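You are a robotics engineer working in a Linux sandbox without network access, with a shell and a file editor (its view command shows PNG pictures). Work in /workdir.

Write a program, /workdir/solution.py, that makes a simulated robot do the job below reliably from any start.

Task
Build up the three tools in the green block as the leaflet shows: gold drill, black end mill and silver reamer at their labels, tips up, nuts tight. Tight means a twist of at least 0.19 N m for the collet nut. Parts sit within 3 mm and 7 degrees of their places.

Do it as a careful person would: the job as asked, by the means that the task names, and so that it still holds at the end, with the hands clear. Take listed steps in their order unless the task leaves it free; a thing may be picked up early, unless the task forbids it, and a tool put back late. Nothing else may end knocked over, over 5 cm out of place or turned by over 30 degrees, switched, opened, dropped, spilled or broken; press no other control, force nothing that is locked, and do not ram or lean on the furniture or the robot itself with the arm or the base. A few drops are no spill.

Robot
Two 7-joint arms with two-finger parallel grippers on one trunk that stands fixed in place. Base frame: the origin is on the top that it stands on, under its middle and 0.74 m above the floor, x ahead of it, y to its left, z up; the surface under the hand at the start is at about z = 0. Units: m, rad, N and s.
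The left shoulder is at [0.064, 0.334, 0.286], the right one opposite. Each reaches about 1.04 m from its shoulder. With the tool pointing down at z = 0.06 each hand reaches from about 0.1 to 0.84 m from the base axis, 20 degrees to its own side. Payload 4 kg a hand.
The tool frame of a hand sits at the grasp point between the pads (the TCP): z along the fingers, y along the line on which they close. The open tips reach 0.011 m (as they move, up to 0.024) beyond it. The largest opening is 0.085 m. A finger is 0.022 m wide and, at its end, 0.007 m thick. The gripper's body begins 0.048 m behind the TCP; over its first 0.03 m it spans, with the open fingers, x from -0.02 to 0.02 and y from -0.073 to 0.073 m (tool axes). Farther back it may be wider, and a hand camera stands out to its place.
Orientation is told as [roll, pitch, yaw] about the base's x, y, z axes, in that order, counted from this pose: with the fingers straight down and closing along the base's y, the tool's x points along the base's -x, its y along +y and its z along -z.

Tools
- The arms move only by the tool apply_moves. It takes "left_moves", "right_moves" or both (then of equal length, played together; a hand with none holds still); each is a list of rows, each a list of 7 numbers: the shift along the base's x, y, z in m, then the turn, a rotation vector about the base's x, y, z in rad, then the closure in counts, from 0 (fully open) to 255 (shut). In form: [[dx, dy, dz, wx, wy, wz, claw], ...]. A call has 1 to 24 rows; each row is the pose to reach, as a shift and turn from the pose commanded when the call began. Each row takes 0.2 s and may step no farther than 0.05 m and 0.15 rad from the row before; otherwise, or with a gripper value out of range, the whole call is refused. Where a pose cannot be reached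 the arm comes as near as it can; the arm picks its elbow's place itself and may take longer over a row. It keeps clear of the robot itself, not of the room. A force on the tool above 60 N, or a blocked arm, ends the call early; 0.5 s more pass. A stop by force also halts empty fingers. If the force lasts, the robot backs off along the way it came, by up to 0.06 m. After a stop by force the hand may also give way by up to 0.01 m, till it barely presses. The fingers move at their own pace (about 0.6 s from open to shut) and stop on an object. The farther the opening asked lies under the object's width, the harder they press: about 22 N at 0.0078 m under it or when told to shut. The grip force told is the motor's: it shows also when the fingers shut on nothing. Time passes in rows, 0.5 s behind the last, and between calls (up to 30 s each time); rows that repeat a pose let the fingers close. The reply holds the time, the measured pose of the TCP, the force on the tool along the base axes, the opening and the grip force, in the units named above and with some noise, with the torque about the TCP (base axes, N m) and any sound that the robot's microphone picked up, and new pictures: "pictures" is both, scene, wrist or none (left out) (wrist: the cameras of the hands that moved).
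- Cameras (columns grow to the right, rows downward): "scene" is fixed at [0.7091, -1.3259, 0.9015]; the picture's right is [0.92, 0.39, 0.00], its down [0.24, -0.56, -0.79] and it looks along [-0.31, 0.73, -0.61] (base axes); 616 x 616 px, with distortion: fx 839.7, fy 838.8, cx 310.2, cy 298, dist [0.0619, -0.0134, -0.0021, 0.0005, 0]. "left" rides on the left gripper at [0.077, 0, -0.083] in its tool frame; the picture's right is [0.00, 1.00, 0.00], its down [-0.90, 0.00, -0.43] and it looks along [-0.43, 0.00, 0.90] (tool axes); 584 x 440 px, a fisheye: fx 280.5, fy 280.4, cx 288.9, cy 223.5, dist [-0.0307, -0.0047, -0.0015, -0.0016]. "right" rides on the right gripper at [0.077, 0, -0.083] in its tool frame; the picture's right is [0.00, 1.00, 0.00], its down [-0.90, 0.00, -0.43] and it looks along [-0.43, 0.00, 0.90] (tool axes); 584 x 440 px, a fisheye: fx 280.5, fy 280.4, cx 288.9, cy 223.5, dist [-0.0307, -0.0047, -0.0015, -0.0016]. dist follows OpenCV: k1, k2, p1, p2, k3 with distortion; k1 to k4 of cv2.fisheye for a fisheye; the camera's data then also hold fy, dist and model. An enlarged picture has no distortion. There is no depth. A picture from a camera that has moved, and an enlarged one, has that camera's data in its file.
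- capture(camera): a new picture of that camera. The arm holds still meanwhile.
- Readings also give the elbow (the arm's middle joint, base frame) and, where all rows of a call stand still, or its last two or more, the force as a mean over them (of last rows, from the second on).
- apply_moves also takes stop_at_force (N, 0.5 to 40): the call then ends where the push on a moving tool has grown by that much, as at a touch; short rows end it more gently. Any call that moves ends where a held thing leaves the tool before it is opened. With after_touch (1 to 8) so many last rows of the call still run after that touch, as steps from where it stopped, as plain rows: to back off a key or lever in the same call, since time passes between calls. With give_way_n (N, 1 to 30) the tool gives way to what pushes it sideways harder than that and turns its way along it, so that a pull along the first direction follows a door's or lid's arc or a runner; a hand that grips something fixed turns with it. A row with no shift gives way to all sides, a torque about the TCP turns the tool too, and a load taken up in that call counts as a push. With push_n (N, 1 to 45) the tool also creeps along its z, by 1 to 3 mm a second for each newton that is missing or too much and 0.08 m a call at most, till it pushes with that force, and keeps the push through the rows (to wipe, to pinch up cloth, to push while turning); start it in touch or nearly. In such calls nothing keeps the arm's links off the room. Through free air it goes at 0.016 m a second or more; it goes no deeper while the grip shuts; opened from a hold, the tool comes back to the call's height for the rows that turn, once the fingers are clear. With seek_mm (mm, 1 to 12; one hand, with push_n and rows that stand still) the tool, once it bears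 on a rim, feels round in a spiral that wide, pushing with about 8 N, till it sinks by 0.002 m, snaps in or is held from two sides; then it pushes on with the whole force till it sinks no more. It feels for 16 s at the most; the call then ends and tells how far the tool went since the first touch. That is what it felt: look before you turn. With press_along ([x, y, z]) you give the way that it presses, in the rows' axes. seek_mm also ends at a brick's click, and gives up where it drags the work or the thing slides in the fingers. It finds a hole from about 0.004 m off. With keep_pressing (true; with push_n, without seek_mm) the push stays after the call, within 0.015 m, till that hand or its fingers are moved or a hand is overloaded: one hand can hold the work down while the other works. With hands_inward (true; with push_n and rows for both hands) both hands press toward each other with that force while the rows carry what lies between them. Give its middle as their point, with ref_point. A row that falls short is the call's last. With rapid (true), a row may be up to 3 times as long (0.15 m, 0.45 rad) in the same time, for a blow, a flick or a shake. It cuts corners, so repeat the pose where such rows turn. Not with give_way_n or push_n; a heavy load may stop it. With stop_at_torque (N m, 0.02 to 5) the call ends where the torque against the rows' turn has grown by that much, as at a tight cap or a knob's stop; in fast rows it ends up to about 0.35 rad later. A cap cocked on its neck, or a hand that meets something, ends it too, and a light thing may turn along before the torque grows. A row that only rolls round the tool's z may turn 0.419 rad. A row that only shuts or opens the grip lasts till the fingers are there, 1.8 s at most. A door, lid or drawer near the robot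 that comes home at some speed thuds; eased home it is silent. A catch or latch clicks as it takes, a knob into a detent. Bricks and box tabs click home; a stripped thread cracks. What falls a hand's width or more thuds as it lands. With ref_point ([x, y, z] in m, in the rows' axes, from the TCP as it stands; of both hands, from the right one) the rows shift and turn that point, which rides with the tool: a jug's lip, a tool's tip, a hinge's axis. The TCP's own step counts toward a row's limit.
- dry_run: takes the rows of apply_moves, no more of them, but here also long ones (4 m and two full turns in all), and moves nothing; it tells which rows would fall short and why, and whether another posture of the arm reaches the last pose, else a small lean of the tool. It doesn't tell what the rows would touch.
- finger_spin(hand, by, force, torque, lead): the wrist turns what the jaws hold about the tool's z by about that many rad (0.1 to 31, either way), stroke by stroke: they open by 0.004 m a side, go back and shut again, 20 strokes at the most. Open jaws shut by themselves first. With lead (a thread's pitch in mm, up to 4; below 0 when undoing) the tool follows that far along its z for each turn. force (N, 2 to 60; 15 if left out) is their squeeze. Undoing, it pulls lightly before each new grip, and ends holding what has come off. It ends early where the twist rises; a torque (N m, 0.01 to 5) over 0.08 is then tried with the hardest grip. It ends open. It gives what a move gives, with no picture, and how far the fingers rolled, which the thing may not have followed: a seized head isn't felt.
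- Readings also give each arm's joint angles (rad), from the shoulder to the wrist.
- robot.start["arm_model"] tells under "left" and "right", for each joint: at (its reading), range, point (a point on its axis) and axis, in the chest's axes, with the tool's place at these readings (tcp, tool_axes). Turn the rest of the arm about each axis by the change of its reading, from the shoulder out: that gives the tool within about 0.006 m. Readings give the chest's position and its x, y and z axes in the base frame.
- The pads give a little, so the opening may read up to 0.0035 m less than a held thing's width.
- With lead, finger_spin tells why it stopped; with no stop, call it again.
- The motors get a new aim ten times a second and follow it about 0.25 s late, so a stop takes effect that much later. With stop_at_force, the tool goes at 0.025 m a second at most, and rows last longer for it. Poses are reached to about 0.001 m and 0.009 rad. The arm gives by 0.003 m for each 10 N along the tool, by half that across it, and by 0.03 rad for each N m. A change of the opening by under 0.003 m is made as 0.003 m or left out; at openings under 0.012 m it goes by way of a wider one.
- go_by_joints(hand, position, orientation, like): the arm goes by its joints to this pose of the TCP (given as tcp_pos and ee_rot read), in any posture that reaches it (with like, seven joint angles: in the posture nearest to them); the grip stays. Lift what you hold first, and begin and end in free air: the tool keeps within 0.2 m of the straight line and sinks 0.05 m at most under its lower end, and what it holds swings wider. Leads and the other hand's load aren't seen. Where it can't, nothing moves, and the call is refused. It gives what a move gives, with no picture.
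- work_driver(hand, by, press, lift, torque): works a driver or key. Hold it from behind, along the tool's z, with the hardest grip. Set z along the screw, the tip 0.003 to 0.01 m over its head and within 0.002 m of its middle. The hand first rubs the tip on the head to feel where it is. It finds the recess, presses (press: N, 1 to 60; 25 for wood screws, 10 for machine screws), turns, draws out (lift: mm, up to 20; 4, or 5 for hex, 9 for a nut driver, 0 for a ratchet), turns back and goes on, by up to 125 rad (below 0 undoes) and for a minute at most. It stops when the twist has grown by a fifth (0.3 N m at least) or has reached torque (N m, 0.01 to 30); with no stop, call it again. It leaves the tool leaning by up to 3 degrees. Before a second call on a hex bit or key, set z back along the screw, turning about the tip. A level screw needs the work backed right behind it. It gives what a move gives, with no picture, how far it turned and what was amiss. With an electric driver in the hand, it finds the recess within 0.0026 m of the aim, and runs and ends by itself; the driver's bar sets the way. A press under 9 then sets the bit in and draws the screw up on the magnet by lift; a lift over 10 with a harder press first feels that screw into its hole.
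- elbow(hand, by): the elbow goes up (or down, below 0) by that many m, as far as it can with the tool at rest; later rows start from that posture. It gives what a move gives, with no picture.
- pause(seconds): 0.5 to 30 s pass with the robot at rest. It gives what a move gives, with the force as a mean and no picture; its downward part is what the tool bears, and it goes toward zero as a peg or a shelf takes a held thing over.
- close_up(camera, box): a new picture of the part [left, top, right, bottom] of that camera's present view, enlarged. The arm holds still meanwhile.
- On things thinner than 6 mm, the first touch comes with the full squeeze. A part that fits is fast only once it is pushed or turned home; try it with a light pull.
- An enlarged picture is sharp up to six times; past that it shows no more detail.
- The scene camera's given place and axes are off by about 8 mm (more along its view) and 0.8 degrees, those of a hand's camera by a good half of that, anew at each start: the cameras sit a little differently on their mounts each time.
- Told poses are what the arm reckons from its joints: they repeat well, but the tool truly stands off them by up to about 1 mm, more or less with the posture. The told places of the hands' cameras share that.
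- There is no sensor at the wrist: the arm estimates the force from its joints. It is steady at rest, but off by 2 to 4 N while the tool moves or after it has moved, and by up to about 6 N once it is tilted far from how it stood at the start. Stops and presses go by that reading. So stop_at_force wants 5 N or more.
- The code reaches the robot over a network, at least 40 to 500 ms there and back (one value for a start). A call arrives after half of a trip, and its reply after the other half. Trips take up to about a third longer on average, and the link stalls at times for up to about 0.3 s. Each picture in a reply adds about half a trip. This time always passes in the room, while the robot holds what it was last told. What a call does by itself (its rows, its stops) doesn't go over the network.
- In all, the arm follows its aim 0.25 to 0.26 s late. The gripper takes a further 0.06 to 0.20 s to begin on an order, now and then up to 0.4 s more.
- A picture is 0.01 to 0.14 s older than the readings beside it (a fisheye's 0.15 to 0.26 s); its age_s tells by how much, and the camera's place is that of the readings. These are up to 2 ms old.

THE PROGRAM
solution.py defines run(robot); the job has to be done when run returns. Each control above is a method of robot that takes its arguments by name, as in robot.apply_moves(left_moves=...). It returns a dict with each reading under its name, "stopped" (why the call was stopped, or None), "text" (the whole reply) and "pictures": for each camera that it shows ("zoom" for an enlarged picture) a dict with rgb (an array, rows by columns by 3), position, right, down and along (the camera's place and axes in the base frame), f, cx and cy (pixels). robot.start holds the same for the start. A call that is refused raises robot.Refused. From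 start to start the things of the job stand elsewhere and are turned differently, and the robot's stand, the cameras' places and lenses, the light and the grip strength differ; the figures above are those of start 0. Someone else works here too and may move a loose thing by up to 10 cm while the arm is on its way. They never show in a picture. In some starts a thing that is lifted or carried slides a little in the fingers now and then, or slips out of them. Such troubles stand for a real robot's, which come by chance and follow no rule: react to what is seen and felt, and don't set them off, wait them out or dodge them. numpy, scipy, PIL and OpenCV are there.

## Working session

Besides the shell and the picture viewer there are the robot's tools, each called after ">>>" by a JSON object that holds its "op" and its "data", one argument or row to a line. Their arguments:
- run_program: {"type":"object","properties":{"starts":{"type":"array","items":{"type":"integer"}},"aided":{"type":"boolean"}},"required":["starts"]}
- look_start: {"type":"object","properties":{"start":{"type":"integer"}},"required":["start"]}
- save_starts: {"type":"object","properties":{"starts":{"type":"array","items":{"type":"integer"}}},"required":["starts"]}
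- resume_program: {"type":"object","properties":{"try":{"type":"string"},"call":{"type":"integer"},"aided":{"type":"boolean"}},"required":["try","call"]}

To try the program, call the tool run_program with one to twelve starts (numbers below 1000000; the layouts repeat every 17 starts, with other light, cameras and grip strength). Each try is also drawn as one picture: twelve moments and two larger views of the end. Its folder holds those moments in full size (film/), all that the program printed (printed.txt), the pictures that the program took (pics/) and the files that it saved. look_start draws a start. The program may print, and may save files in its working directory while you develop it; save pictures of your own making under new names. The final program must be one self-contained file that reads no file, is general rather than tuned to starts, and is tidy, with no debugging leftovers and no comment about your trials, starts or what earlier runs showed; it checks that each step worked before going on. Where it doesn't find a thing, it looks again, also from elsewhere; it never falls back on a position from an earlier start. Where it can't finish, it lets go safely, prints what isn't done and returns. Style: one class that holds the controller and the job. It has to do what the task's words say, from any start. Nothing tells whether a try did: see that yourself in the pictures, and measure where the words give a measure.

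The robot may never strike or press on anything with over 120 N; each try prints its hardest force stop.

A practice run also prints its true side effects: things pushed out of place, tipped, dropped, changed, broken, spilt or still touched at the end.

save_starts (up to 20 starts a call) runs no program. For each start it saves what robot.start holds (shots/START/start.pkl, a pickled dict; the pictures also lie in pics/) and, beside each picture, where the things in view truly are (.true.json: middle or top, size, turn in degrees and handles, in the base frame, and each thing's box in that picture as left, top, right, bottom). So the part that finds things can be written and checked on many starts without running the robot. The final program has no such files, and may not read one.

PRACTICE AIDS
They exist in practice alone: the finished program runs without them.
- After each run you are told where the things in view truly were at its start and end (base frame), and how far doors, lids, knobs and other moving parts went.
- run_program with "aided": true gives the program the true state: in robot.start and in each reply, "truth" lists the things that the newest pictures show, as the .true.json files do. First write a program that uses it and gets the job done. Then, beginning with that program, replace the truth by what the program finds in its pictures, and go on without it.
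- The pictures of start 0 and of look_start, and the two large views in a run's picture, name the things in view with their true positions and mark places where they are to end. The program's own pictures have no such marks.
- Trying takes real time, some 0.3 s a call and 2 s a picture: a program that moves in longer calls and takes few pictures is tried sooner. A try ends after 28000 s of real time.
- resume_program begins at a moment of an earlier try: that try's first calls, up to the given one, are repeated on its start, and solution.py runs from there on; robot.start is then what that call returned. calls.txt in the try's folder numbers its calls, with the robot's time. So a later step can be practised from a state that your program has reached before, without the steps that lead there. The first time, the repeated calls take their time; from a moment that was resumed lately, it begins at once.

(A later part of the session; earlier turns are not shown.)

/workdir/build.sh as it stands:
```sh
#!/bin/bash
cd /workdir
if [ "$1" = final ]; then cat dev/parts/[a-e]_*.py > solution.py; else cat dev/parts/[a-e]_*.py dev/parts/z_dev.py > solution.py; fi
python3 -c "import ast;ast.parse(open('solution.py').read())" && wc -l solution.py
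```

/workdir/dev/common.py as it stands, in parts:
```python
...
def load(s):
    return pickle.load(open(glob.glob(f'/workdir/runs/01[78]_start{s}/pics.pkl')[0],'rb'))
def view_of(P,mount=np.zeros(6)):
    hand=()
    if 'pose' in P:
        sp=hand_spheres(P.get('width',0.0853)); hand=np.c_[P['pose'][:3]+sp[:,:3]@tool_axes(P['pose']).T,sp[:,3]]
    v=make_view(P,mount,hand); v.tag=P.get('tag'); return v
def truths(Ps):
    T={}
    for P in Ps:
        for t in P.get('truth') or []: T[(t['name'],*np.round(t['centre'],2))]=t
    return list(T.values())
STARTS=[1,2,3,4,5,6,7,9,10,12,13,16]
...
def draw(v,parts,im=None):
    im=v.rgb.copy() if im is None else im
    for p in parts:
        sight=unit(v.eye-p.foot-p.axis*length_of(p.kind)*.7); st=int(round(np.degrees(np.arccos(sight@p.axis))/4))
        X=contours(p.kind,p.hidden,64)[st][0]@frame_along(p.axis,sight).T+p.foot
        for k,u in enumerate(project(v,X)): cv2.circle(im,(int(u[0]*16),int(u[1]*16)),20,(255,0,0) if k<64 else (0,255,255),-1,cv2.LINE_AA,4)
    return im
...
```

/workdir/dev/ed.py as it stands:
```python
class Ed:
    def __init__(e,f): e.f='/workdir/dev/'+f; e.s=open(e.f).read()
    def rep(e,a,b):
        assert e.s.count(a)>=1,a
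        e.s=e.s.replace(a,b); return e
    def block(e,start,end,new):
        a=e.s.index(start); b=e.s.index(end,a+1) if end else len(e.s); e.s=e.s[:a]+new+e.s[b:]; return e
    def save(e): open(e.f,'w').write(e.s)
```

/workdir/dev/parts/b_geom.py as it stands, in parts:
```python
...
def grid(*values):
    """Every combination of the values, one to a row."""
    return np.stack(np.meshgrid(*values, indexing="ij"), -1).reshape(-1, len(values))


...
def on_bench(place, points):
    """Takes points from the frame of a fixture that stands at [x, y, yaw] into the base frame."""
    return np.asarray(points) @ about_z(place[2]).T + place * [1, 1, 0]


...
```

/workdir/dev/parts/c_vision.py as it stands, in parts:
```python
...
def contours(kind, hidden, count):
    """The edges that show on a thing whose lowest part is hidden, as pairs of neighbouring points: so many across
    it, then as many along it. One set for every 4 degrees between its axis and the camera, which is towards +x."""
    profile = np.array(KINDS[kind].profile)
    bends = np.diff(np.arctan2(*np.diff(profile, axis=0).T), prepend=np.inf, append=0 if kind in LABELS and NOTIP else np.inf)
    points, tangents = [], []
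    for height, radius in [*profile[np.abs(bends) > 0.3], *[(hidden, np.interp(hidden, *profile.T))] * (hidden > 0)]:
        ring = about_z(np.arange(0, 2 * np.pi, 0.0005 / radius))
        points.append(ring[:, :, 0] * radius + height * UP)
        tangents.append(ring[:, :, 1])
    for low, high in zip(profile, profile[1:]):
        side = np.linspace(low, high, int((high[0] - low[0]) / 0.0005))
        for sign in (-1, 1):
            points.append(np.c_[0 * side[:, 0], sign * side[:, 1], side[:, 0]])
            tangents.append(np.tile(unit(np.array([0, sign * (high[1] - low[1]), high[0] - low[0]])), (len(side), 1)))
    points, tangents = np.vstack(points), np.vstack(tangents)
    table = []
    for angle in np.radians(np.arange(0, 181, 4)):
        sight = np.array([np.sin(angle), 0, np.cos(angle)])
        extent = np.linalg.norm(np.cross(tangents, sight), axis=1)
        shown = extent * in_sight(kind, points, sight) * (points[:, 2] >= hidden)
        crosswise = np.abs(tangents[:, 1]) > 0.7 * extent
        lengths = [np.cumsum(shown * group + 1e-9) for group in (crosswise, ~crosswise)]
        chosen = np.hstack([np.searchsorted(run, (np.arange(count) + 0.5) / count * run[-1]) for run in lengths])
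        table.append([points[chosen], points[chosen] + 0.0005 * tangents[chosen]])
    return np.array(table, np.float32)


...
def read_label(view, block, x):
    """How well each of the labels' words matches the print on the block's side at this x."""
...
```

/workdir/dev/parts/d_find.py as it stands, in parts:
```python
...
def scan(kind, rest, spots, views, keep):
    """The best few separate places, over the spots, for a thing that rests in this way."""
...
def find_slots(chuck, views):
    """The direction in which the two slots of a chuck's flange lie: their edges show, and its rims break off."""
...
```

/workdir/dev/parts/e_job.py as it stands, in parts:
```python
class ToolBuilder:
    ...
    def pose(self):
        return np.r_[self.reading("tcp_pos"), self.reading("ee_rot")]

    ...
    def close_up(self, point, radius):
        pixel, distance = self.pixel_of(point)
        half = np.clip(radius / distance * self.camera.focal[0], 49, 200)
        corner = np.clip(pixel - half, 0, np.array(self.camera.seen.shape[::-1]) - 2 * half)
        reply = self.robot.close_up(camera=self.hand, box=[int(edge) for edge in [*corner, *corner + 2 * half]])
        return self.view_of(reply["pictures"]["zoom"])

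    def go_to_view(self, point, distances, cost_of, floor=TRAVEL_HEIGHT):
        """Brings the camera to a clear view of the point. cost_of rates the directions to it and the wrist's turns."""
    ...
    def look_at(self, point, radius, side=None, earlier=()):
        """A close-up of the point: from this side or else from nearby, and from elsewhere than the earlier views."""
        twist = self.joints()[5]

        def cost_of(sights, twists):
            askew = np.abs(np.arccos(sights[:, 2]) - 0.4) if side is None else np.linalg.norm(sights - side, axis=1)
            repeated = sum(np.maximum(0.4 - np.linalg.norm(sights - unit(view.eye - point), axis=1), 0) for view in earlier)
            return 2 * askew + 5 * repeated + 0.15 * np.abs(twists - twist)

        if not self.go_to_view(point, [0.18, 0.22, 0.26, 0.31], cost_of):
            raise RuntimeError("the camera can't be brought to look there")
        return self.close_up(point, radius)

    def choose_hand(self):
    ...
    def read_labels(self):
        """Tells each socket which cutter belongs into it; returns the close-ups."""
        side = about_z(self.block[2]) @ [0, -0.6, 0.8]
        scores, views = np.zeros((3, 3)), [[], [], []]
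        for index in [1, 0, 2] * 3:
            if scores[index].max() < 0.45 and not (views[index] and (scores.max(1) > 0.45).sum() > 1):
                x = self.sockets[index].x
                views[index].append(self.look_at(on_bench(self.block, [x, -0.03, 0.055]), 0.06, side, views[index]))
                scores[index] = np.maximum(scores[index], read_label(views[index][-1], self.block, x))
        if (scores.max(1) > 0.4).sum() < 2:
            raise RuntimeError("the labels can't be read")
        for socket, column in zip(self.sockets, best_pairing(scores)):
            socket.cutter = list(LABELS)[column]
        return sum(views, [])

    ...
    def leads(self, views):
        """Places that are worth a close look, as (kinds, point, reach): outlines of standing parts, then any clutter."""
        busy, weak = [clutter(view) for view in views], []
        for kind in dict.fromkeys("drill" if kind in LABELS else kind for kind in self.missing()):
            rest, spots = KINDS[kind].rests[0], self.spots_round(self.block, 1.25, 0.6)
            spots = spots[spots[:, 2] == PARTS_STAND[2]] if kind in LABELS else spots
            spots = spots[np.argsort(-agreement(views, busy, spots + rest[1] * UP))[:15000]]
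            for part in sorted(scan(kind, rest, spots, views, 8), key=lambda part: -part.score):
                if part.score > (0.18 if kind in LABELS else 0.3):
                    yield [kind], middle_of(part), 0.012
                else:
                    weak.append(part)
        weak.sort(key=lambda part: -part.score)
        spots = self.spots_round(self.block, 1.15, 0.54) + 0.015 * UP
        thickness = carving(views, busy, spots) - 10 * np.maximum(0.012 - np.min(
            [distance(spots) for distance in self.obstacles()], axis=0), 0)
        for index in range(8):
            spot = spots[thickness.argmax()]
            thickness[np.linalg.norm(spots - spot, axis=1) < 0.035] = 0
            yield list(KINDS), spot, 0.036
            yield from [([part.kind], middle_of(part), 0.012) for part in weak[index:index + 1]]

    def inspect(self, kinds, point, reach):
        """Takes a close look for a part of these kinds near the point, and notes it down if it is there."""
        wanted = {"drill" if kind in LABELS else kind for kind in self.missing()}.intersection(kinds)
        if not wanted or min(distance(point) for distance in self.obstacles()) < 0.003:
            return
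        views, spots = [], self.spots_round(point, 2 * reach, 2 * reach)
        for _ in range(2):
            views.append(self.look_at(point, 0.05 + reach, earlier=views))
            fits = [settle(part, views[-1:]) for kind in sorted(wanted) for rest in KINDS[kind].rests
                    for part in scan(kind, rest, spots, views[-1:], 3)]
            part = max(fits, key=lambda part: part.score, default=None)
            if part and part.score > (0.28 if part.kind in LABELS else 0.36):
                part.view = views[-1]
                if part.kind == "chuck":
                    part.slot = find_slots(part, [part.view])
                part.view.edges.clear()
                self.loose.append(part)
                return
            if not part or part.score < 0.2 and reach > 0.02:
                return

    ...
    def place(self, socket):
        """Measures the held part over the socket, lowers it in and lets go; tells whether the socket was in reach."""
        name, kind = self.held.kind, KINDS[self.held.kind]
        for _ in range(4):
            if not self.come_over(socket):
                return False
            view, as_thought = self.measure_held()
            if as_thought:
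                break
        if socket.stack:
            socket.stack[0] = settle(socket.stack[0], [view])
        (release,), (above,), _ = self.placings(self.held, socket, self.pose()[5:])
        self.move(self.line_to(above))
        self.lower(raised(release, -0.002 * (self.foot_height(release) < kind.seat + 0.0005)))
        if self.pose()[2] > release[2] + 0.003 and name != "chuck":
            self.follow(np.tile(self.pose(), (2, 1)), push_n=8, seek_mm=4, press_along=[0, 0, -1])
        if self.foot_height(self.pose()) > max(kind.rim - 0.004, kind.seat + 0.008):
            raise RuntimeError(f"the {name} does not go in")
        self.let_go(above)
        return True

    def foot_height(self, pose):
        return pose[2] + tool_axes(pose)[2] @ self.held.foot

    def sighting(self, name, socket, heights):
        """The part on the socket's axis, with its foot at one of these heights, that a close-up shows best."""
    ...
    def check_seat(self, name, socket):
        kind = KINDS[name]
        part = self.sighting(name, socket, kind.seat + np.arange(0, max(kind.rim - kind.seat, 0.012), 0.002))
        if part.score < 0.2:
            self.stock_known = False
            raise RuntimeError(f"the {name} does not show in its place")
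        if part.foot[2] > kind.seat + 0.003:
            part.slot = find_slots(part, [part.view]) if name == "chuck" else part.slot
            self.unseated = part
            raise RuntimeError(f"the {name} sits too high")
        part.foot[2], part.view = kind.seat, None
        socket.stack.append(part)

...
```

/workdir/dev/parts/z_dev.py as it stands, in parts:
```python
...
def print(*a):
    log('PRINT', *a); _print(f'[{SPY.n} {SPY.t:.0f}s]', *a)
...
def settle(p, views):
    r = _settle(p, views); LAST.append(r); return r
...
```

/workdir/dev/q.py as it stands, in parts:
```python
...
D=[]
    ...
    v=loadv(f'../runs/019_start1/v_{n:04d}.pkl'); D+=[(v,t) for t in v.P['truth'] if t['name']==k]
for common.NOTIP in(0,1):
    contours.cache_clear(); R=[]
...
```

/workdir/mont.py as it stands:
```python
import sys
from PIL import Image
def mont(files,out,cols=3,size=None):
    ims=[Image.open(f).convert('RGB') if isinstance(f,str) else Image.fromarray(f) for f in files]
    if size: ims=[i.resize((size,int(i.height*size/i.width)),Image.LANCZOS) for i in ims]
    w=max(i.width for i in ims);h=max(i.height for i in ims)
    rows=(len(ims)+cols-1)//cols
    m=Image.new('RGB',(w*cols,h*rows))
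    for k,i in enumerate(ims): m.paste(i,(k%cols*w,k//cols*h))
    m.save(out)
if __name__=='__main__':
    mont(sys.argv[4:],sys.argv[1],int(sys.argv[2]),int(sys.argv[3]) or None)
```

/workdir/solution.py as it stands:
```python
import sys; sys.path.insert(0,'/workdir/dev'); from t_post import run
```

```bash
cd /workdir/dev; sed -i 's/append=0 if kind in LABELS and NOTIP else np.inf/append=np.pi \/ 2 if kind in LABELS and NOTIP else np.inf/' parts/c_vision.py; sed -i 's/^for common.NOTIP in(0,1):/for common.NOTIP in(1,):/' q.py; cat >> q.py <<'E'
ims=[]
for i,(v,t) in enumerate(D[::3]):
    c=np.array(t['centre']); spots=grid(np.arange(-.012,.012,.003),np.arange(-.012,.012,.003),[0])+[c[0]+.001,c[1]-.001,.024]
    f=sorted([settle(p,[v]) for p in scan('drill',KINDS['drill'].rests[0],spots,[v],3)],key=lambda p:-p.score)
    Image.fromarray(draw(v,f[:1])).save(f'/tmp/c{i:02d}.png')
E
time python3 q.py; cd ..; python3 mont.py /tmp/m.png 4 400 /tmp/c0[0-9].png /tmp/c1[01].png
```

```text
1 reamer score [0.71 0.63 0.7  0.75 0.77 0.75 0.72 0.68 0.74 0.73 0.66 0.6  0.67] 
   err [0.4 1.9 2.9 1.3 0.7 0.3 1.2 0.3 0.8 1.8 1.  0.9 1.2] 
   wrong [0.21 0.19 0.19 0.19 0.2  0.13 0.13 0.19 0.14 0.13 0.33 0.1  0.13]
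1 twist drill score [0.72 0.69 0.69 0.06 0.74 0.79 0.72 0.74 0.65 0.71 0.61 0.68] 
   err [1.8 0.7 1.  9.9 0.9 0.5 1.2 0.9 1.4 1.1 0.8 0.3] 
   wrong [0.25 0.41 0.39 0.19 0.22 0.4  0.44 0.52 0.41 0.52 0.28 0.38]
1 end mill score [0.69 0.65 0.7  0.07 0.66 0.61 0.04 0.71 0.68 0.72 0.62 0.62] 
   err [ 1.8  3.   1.  10.6  0.7  0.6 12.1  1.3  1.3  0.6  0.7  1.1] 
   wrong [0.2  0.13 0.37 0.08 0.23 0.23 0.1  0.35 0.27 0.22 0.19 0.2 ]
real	0m14.943s
user	0m14.290s
sys	0m0.542s
```

View /tmp/m.png

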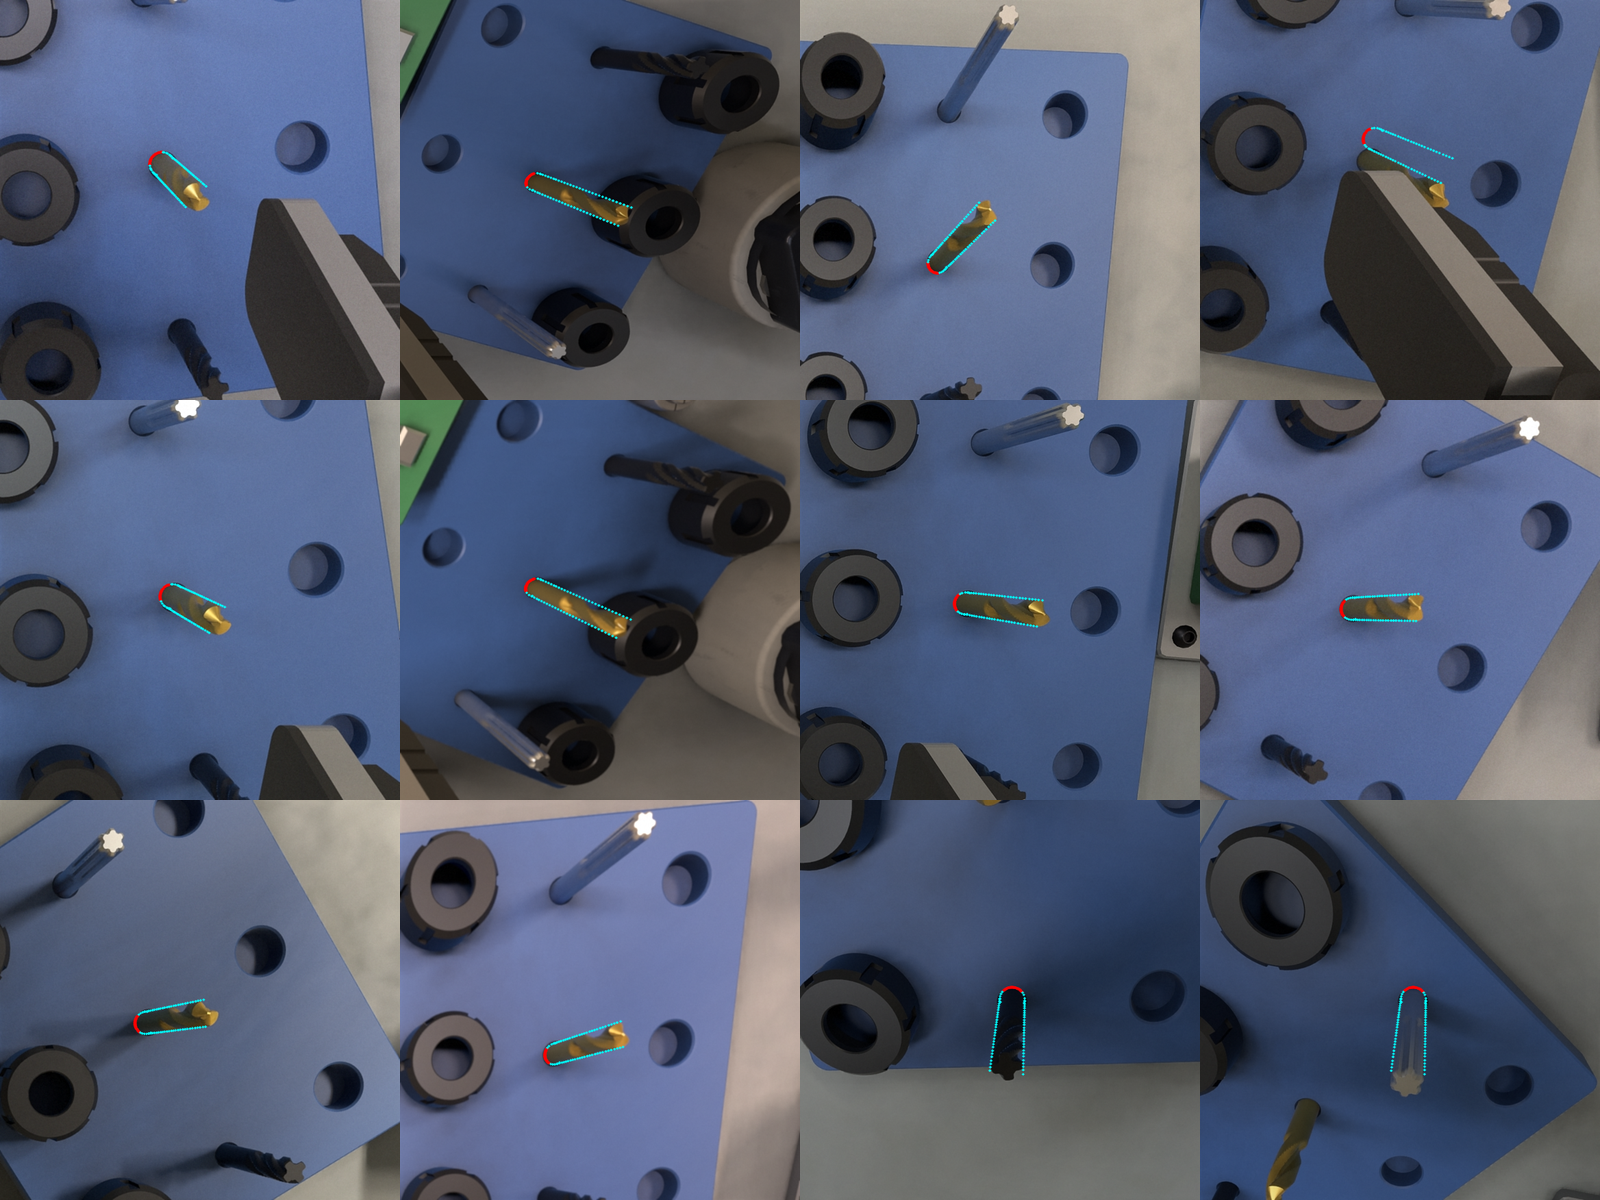

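```bash
cd /workdir/dev; python3 - <<'E'
from ed import Ed
Ed('parts/c_vision.py').rep('''    bends = np.diff(np.arctan2(*np.diff(profile, axis=0).T), prepend=np.inf, append=np.pi / 2 if kind in LABELS and NOTIP else np.inf)
''','''    rings = np.abs(np.diff(np.arctan2(*np.diff(profile, axis=0).T), prepend=np.inf, append=np.inf)) > 0.3
    rings[-1] = kind not in LABELS  # a fluted tip shows none
''').rep("profile[np.abs(bends) > 0.3]","profile[rings]").save()
E
cat > q2.py <<'E'
from common import *
fix=pickle.load(open('fix.pkl','rb')); cal=pickle.load(open('cal.pkl','rb'))
print(type(fix[1]), fix[1])
print([ (P['tag']) for P in load(1)])
E
python3 q2.py; ls ../runs/019_start1 ../runs/019_start3 | tr '\n' ' '
```

```text
<class 'dict'> {'collet stand': array([ 0.4332, -0.5446,  1.8576]), 'blue holder stand': array([ 0.0736, -0.0977, -0.793 ]), 'leaflet': array([ 0.4607, -0.1389, -0.8432])}
['start', 'start', 'start', 'wide', 'tile', 'tile', 'tile', 'wide', 'tile', 'tile', 'tile', 'block', 'wide', 'tile', 'tile', 'tile', 'block', 'wide', 'tile', 'tile', 'tile', 'block', 'wide', 'tile', 'tile', 'tile', 'block', 'wide', 'tile', 'tile', 'tile', 'wide', 'tile', 'tile', 'tile']
../runs/019_start1: calls.txt film film.png log.txt o_0042_insp.jpg o_0045_insp.jpg o_0048_insp.jpg o_0052_insp.jpg o_0055_insp.jpg o_0058_insp.jpg o_0061_insp.jpg o_0064_insp.jpg o_0070_none.jpg o_0073_insp.jpg o_0079_insp.jpg o_0082_insp.jpg o_0088_none.jpg o_0192_insp.jpg o_0195_insp.jpg o_0198_insp.jpg o_0201_insp.jpg o_0204_insp.jpg o_0207_insp.jpg o_0210_insp.jpg o_0213_insp.jpg o_0216_insp.jpg o_0219_insp.jpg o_0222_insp.jpg o_0225_insp.jpg pics printed.txt solution.py state_0225.pkl v_0004.pkl v_0007.pkl v_0010.pkl v_0011.pkl v_0012.pkl v_0015.pkl v_0016.pkl v_0017.pkl v_0018.pkl v_0021.pkl v_0022.pkl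 v_0023.pkl v_0026.pkl v_0029.pkl v_0032.pkl v_0035.pkl v_0039.pkl v_0042.pkl v_0045.pkl v_0048.pkl v_0052.pkl v_0055.pkl v_0058.pkl v_0061.pkl v_0064.pkl v_0067.pkl v_0070.pkl v_0073.pkl v_0076.pkl v_0079.pkl v_0082.pkl v_0088.pkl v_0097.pkl v_0100.pkl v_0103.pkl v_0106.pkl v_0109.pkl v_0112.pkl v_0171.pkl v_0174.pkl v_0177.pkl v_0180.pkl v_0183.pkl v_0186.pkl v_0189.pkl v_0192.pkl v_0195.pkl v_0198.pkl v_0201.pkl v_0204.pkl v_0207.pkl v_0210.pkl v_0213.pkl v_0216.pkl v_0219.pkl v_0222.pkl v_0225.pkl  ../runs/019_start3: calls.txt film film.png log.txt pics printed.txt solution.py v_0004.pkl v_0007.pkl v_0010.pkl v_0011.pkl v_0012.pkl v_0015.pkl v_0016.pkl v_0017.pkl v_0018.pkl v_0021.pkl v_0022.pkl v_0023.pkl v_0026.pkl v_0029.pkl v_0046.pkl v_0049.pkl v_0052.pkl v_0055.pkl v_0058.pkl v_0061.pkl v_0064.pkl v_0084.pkl v_0087.pkl v_0090.pkl v_0093.pkl v_0096.pkl v_0099.pkl v_0102.pkl v_0122.pkl v_0125.pkl v_0128.pkl v_0131.pkl v_0134.pkl v_0137.pkl v_0140.pkl v_0171.pkl v_0174.pkl v_0177.pkl v_0180.pkl v_0183.pkl v_0203.pkl v_0206.pkl v_0209.pkl v_0212.pkl v_0215.pkl v_0218.pkl v_0221.pkl v_0247.pkl v_0250.pkl v_0253.pkl v_0256.pkl v_0259.pkl v_0262.pkl v_0265.pkl v_0297.pkl v_0300.pkl v_0303.pkl v_0306.pkl v_0309.pkl 
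```

```bash
cd /workdir/dev; cat > q2.py <<'E'
from common import *
fix=pickle.load(open('fix.pkl','rb')); cal=pickle.load(open('cal.pkl','rb'))
for s in STARTS:
    Ps=load(s); T=[t for t in truths(Ps) if t['name'] in('reamer','twist drill','end mill')]
    V=[view_of(P,cal[s][3:]) for P in Ps if P['tag']=='wide']; del Ps
    place=fix[s]['collet stand']
    spots=on_bench(place,grid(np.arange(-.085,.085,.003),np.arange(-.1,.1,.003),[.024]))
    f=sorted(scan('drill',KINDS['drill'].rests[0],spots,V,8),key=lambda p:-p.score)
    print(s,[(round(float(p.score),2),'OK' if min(np.linalg.norm((p.foot-t['centre'])[:2]) for t in T)<.005 else int(1e3*min(np.linalg.norm((p.foot-t['centre'])[:2]) for t in T))) for p in f])
E
time python3 q2.py
```

```text
1 [(0.61, 'OK'), (0.6, 'OK'), (0.59, 'OK'), (0.27, 6), (0.19, 79), (0.16, 44), (0.16, 76), (0.11, 32)]
2 [(0.53, 'OK'), (0.43, 'OK'), (0.35, 'OK'), (0.16, 82), (0.16, 58), (0.15, 28), (0.14, 13), (0.12, 81)]
3 [(0.59, 'OK'), (0.57, 'OK'), (0.51, 'OK'), (0.29, 85), (0.27, 29), (0.25, 45), (0.22, 38), (0.2, 37)]
4 [(0.57, 'OK'), (0.56, 'OK'), (0.54, 'OK'), (0.23, 79), (0.21, 5), (0.19, 76), (0.14, 56), (0.12, 37)]
5 [(0.53, 'OK'), (0.52, 'OK'), (0.45, 'OK'), (0.21, 80), (0.18, 80), (0.18, 11), (0.17, 11), (0.12, 81)]
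6 [(0.54, 'OK'), (0.52, 'OK'), (0.39, 'OK'), (0.24, 87), (0.22, 13), (0.16, 34), (0.15, 13), (0.14, 11)]
7 [(0.54, 'OK'), (0.53, 'OK'), (0.42, 'OK'), (0.34, 6), (0.24, 7), (0.23, 87), (0.19, 19), (0.15, 111)]
9 [(0.57, 'OK'), (0.56, 'OK'), (0.54, 'OK'), (0.39, 6), (0.36, 7), (0.18, 80), (0.17, 40), (0.17, 81)]
10 [(0.58, 'OK'), (0.56, 'OK'), (0.54, 'OK'), (0.2, 12), (0.16, 15), (0.15, 14), (0.13, 79), (0.13, 79)]
12 [(0.58, 'OK'), (0.54, 'OK'), (0.54, 'OK'), (0.4, 'OK'), (0.36, 'OK'), (0.12, 78), (0.11, 20), (0.11, 81)]
13 [(0.55, 'OK'), (0.52, 'OK'), (0.51, 'OK'), (0.32, 88), (0.29, 79), (0.15, 64), (0.14, 55), (0.14, 45)]
16 [(0.61, 'OK'), (0.57, 'OK'), (0.56, 'OK'), (0.32, 5), (0.2, 13), (0.16, 55), (0.14, 52), (0.14, 42)]
real	0m11.064s
user	0m10.365s
sys	0m0.376s
```

```bash
cd /workdir/dev; python3 - <<'E'
from ed import Ed
e=Ed('parts/e_job.py')
e.rep("if part.score > (0.18 if kind in LABELS else 0.3):","if part.score > 0.3:")
e.rep("(0.28 if part.kind in LABELS else 0.36)","(0.48 if part.kind in LABELS else 0.36)")
e.rep('''        """A close-up of the point: from this side or else from nearby, and from elsewhere than the earlier views."""''',
'''        """A close-up of the point: from this side or else from nearby, and from elsewhere than the earlier views.
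        None if the camera can't be brought there."""''')
e.rep('''        if not self.go_to_view(point, [0.18, 0.22, 0.26, 0.31], cost_of):
            raise RuntimeError("the camera can't be brought to look there")
        return self.close_up(point, radius)
''','''        return self.close_up(point, radius) if self.go_to_view(point, [0.18, 0.22, 0.26, 0.31], cost_of) else None
''')
e.rep('''                views[index].append(self.look_at(on_bench(self.block, [x, -0.03, 0.055]), 0.06, side, views[index]))
                scores[index] = np.maximum(scores[index], read_label(views[index][-1], self.block, x))
''','''                if view := self.look_at(on_bench(self.block, [x, -0.03, 0.055]), 0.06, side, views[index]):
                    views[index].append(view)
                    scores[index] = np.maximum(scores[index], read_label(view, self.block, x))
''')
e.rep('''        for _ in range(2):
            views.append(self.look_at(point, 0.05 + reach, earlier=views))
            fits = [settle(part, views[-1:]) for kind in sorted(wanted) for rest in KINDS[kind].rests
                    for part in scan(kind, rest, spots, views[-1:], 3)]
''','''        while len(views) < 2 and (view := self.look_at(point, 0.05 + reach, earlier=views)):
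            views.append(view)
            fits = [settle(part, [view]) for kind in sorted(wanted) for rest in KINDS[kind].rests
                    for part in scan(kind, rest, spots, [view], 3)]
''')
e.rep('''                part.view = views[-1]
                if part.kind == "chuck":
                    part.slot = find_slots(part, [part.view])
                part.view.edges.clear()
''','''                part.view = view
                if part.kind == "chuck":
                    part.slot = find_slots(part, [view])
                view.edges.clear()
''')
e.rep('''        part = self.sighting(name, socket, kind.seat + np.arange(0, max(kind.rim - kind.seat, 0.012), 0.002))
''','''        rises = [0] if name in LABELS else np.arange(0, max(kind.rim - kind.seat, 0.012), 0.002)
        part = self.sighting(name, socket, np.add(kind.seat, rises))
''')
e.rep('''        if self.foot_height(self.pose()) > max(kind.rim - 0.004, kind.seat + 0.008):
''','''        if self.pose()[2] > release[2] + 0.003 + (name == "chuck") * KEY_HEIGHT:
''')
e.save()
E
cd ..; ./build.sh; cat dev/cfg.py
```

```text
1457 solution.py
NOTIGHT=1; KEEP=1
```

>>> {"op": "run_program", "data": {
  "starts": [1,3],
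  "aided": true
}}

```text
start 1: the program ran to its end; ended at 139 s after 80 calls; force stops 0; side effects: none; picture: runs/022_start1/film.png
truly, at the start (base frame, m): collet chuck middle [0.379, -0.169, 0.049], turned -19.0 degrees; collet middle [0.25, -0.426, 0.018], turned 170.0 degrees; twist drill middle [0.434, -0.547, 0.044], turned -74.0 degrees; collet chuck middle [0.238, -0.038, 0.049], turned -105.0 degrees; collet middle [0.221, -0.342, 0.018], turned 58.0 degrees; end mill middle [0.503, -0.527, 0.041], turned -74.0 degrees; collet chuck middle [0.15, -0.195, 0.049], turned 25.0 degrees; collet middle [0.293, -0.154, 0.018], turned 32.0 degrees; reamer middle [0.365, -0.567, 0.046], turned -74.0 degrees; collet nut middle [0.381, -0.622, 0.035], turned -74.0 degrees; collet nut middle [0.45, -0.602, 0.035], turned -74.0 degrees; collet nut middle [0.519, -0.582, 0.035], turned -74.0 degrees; leaflet middle [0.531, -0.078, 0.133], turned -48.0 degrees; collet stand middle [0.434, -0.547, 0.012], turned -74.0 degrees
truly, at the end (base frame, m): collet chuck middle [0.379, -0.169, 0.049], turned -19.0 degrees; collet middle [0.25, -0.426, 0.018], turned 170.0 degrees; twist drill middle [0.434, -0.547, 0.044], turned -74.0 degrees; collet chuck middle [0.297, -0.269, 0.063], turned 135.0 degrees; collet middle [0.221, -0.342, 0.018], turned 58.0 degrees; end mill middle [0.503, -0.527, 0.041], turned -74.0 degrees; collet chuck middle [0.15, -0.195, 0.049], turned 25.0 degrees; collet middle [0.293, -0.154, 0.018], turned 32.0 degrees; reamer middle [0.365, -0.567, 0.046], turned -74.0 degrees; collet nut middle [0.381, -0.622, 0.035], turned -74.0 degrees; collet nut middle [0.45, -0.602, 0.035], turned -74.0 degrees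; collet nut middle [0.519, -0.582, 0.035], turned -74.0 degrees; leaflet middle [0.531, -0.078, 0.133], turned -48.0 degrees; blue holder stand middle [0.071, -0.099, 0.028], turned -45.0 degrees; collet stand middle [0.434, -0.547, 0.012], turned -74.0 degrees
[80 138s] ^^^
  File "solution.py", line 547, in refine
    offset = offset + maximise(lambda more: match(offset + more, blur), np.full(len(offset), 0.3 ** step),
                      ~~~~~~~~^^^^^^^^^^^^^^^^^^^^^^^^^^^^^^^^^^^^^^^^^^^^^^^^^^^^^^^^^^^^^^^^^^^^^^^^^^^^
                               2 + len(offset), 40 * len(offset))
                               ^^^^^^^^^^^^^^^^^^^^^^^^^^^^^^^^^^
  File "solution.py", line 367, in maximise
    best = drawn[np.argsort(-score(drawn))[:tries // 10]]
                             ~~~~~^^^^^^^
  File "solution.py", line 547, in <lambda>
    offset = offset + maximise(lambda more: match(offset + more, blur), np.full(len(offset), 0.3 ** step),
                                            ~~~~~^^^^^^^^^^^^^^^^^^^^^
  File "solution.py", line 542, in match
    scores = [outline_match(part.kind, *placed(offsets), view, blur, part.hidden) for view in views]
              ~~~~~~~~~~~~~^^^^^^^^^^^^^^^^^^^^^^^^^^^^^^^^^^^^^^^^^^^^^^^^^^^^^^
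  File "solution.py", line 356, in outline_match
    points = contours(kind, hidden, count)[steps] @ frames[:, None] + feet[:, None, None].astype(np.float32)
             ~~~~~~~~^^^^^^^^^^^^^^^^^^^^^
  File "solution.py", line 320, in contours
    for height, radius in [*profile[rings], *[(hidden, np.interp(hidden, *profile.T))] * (hidden > 0)]:
                                             ~~~~~~~~~~~~~~~~~~~~~~~~~~~~~~~~~~~~~~~~~~^~~~~~~~~~~~~~
TypeError: can't multiply sequence by non-int of type 'numpy.bool'

[80 138s] real 191 pics 33 MB 239

start 3: the program ran to its end; ended at 149 s after 78 calls; force stops 0; side effects: none; picture: runs/022_start3/film.png
truly, at the start (base frame, m): collet chuck middle [0.235, 0.366, 0.049], turned -27.0 degrees; collet middle [0.197, 0.427, 0.018], turned 80.0 degrees; twist drill middle [0.094, 0.119, 0.044], turned -133.0 degrees; collet chuck middle [0.449, 0.241, 0.049], turned -77.0 degrees; collet middle [0.406, 0.184, 0.018], turned 175.0 degrees; end mill middle [0.147, 0.071, 0.041], turned -133.0 degrees; collet chuck middle [0.247, 0.516, 0.049], turned -34.0 degrees; collet middle [0.181, 0.33, 0.018], turned -148.0 degrees; reamer middle [0.042, 0.168, 0.046], turned -133.0 degrees; collet nut middle [0.002, 0.126, 0.035], turned -133.0 degrees; collet nut middle [0.055, 0.077, 0.035], turned -133.0 degrees; collet nut middle [0.108, 0.028, 0.035], turned -133.0 degrees; leaflet middle [0.494, 0.007, 0.133], turned -140.0 degrees; blue holder stand middle [0.467, 0.495, 0.028], turned -135.0 degrees; collet stand middle [0.094, 0.119, 0.012], turned -133.0 degrees
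truly, at the end (base frame, m): collet chuck middle [0.235, 0.366, 0.049], turned -27.0 degrees; collet middle [0.197, 0.427, 0.018], turned 80.0 degrees; twist drill middle [0.094, 0.119, 0.044], turned -133.0 degrees; collet chuck middle [0.297, 0.269, 0.063], turned -135.0 degrees; collet middle [0.406, 0.184, 0.018], turned 175.0 degrees; end mill middle [0.147, 0.071, 0.041], turned -133.0 degrees; collet chuck middle [0.247, 0.516, 0.049], turned -34.0 degrees; collet middle [0.181, 0.33, 0.018], turned -148.0 degrees; reamer middle [0.042, 0.168, 0.046], turned -133.0 degrees; collet nut middle [0.002, 0.126, 0.035], turned -133.0 degrees; collet nut middle [0.055, 0.077, 0.035], turned -133.0 degrees; collet nut middle [0.108, 0.028, 0.035], turned -133.0 degrees; leaflet middle [0.494, 0.007, 0.133], turned -140.0 degrees; collet stand middle [0.094, 0.119, 0.012], turned -133.0 degrees; blue holder stand middle [0.467, 0.495, 0.028], turned -135.0 degrees
[78 149s] ^^^
  File "solution.py", line 547, in refine
    offset = offset + maximise(lambda more: match(offset + more, blur), np.full(len(offset), 0.3 ** step),
                      ~~~~~~~~^^^^^^^^^^^^^^^^^^^^^^^^^^^^^^^^^^^^^^^^^^^^^^^^^^^^^^^^^^^^^^^^^^^^^^^^^^^^
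                               2 + len(offset), 40 * len(offset))
                               ^^^^^^^^^^^^^^^^^^^^^^^^^^^^^^^^^^
  File "solution.py", line 367, in maximise
    best = drawn[np.argsort(-score(drawn))[:tries // 10]]
                             ~~~~~^^^^^^^
  File "solution.py", line 547, in <lambda>
    offset = offset + maximise(lambda more: match(offset + more, blur), np.full(len(offset), 0.3 ** step),
                                            ~~~~~^^^^^^^^^^^^^^^^^^^^^
  File "solution.py", line 542, in match
    scores = [outline_match(part.kind, *placed(offsets), view, blur, part.hidden) for view in views]
              ~~~~~~~~~~~~~^^^^^^^^^^^^^^^^^^^^^^^^^^^^^^^^^^^^^^^^^^^^^^^^^^^^^^
  File "solution.py", line 356, in outline_match
    points = contours(kind, hidden, count)[steps] @ frames[:, None] + feet[:, None, None].astype(np.float32)
             ~~~~~~~~^^^^^^^^^^^^^^^^^^^^^
  File "solution.py", line 320, in contours
    for height, radius in [*profile[rings], *[(hidden, np.interp(hidden, *profile.T))] * (hidden > 0)]:
                                             ~~~~~~~~~~~~~~~~~~~~~~~~~~~~~~~~~~~~~~~~~~^~~~~~~~~~~~~~
TypeError: can't multiply sequence by non-int of type 'numpy.bool'

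[78 149s] real 205 pics 33 MB 239
```

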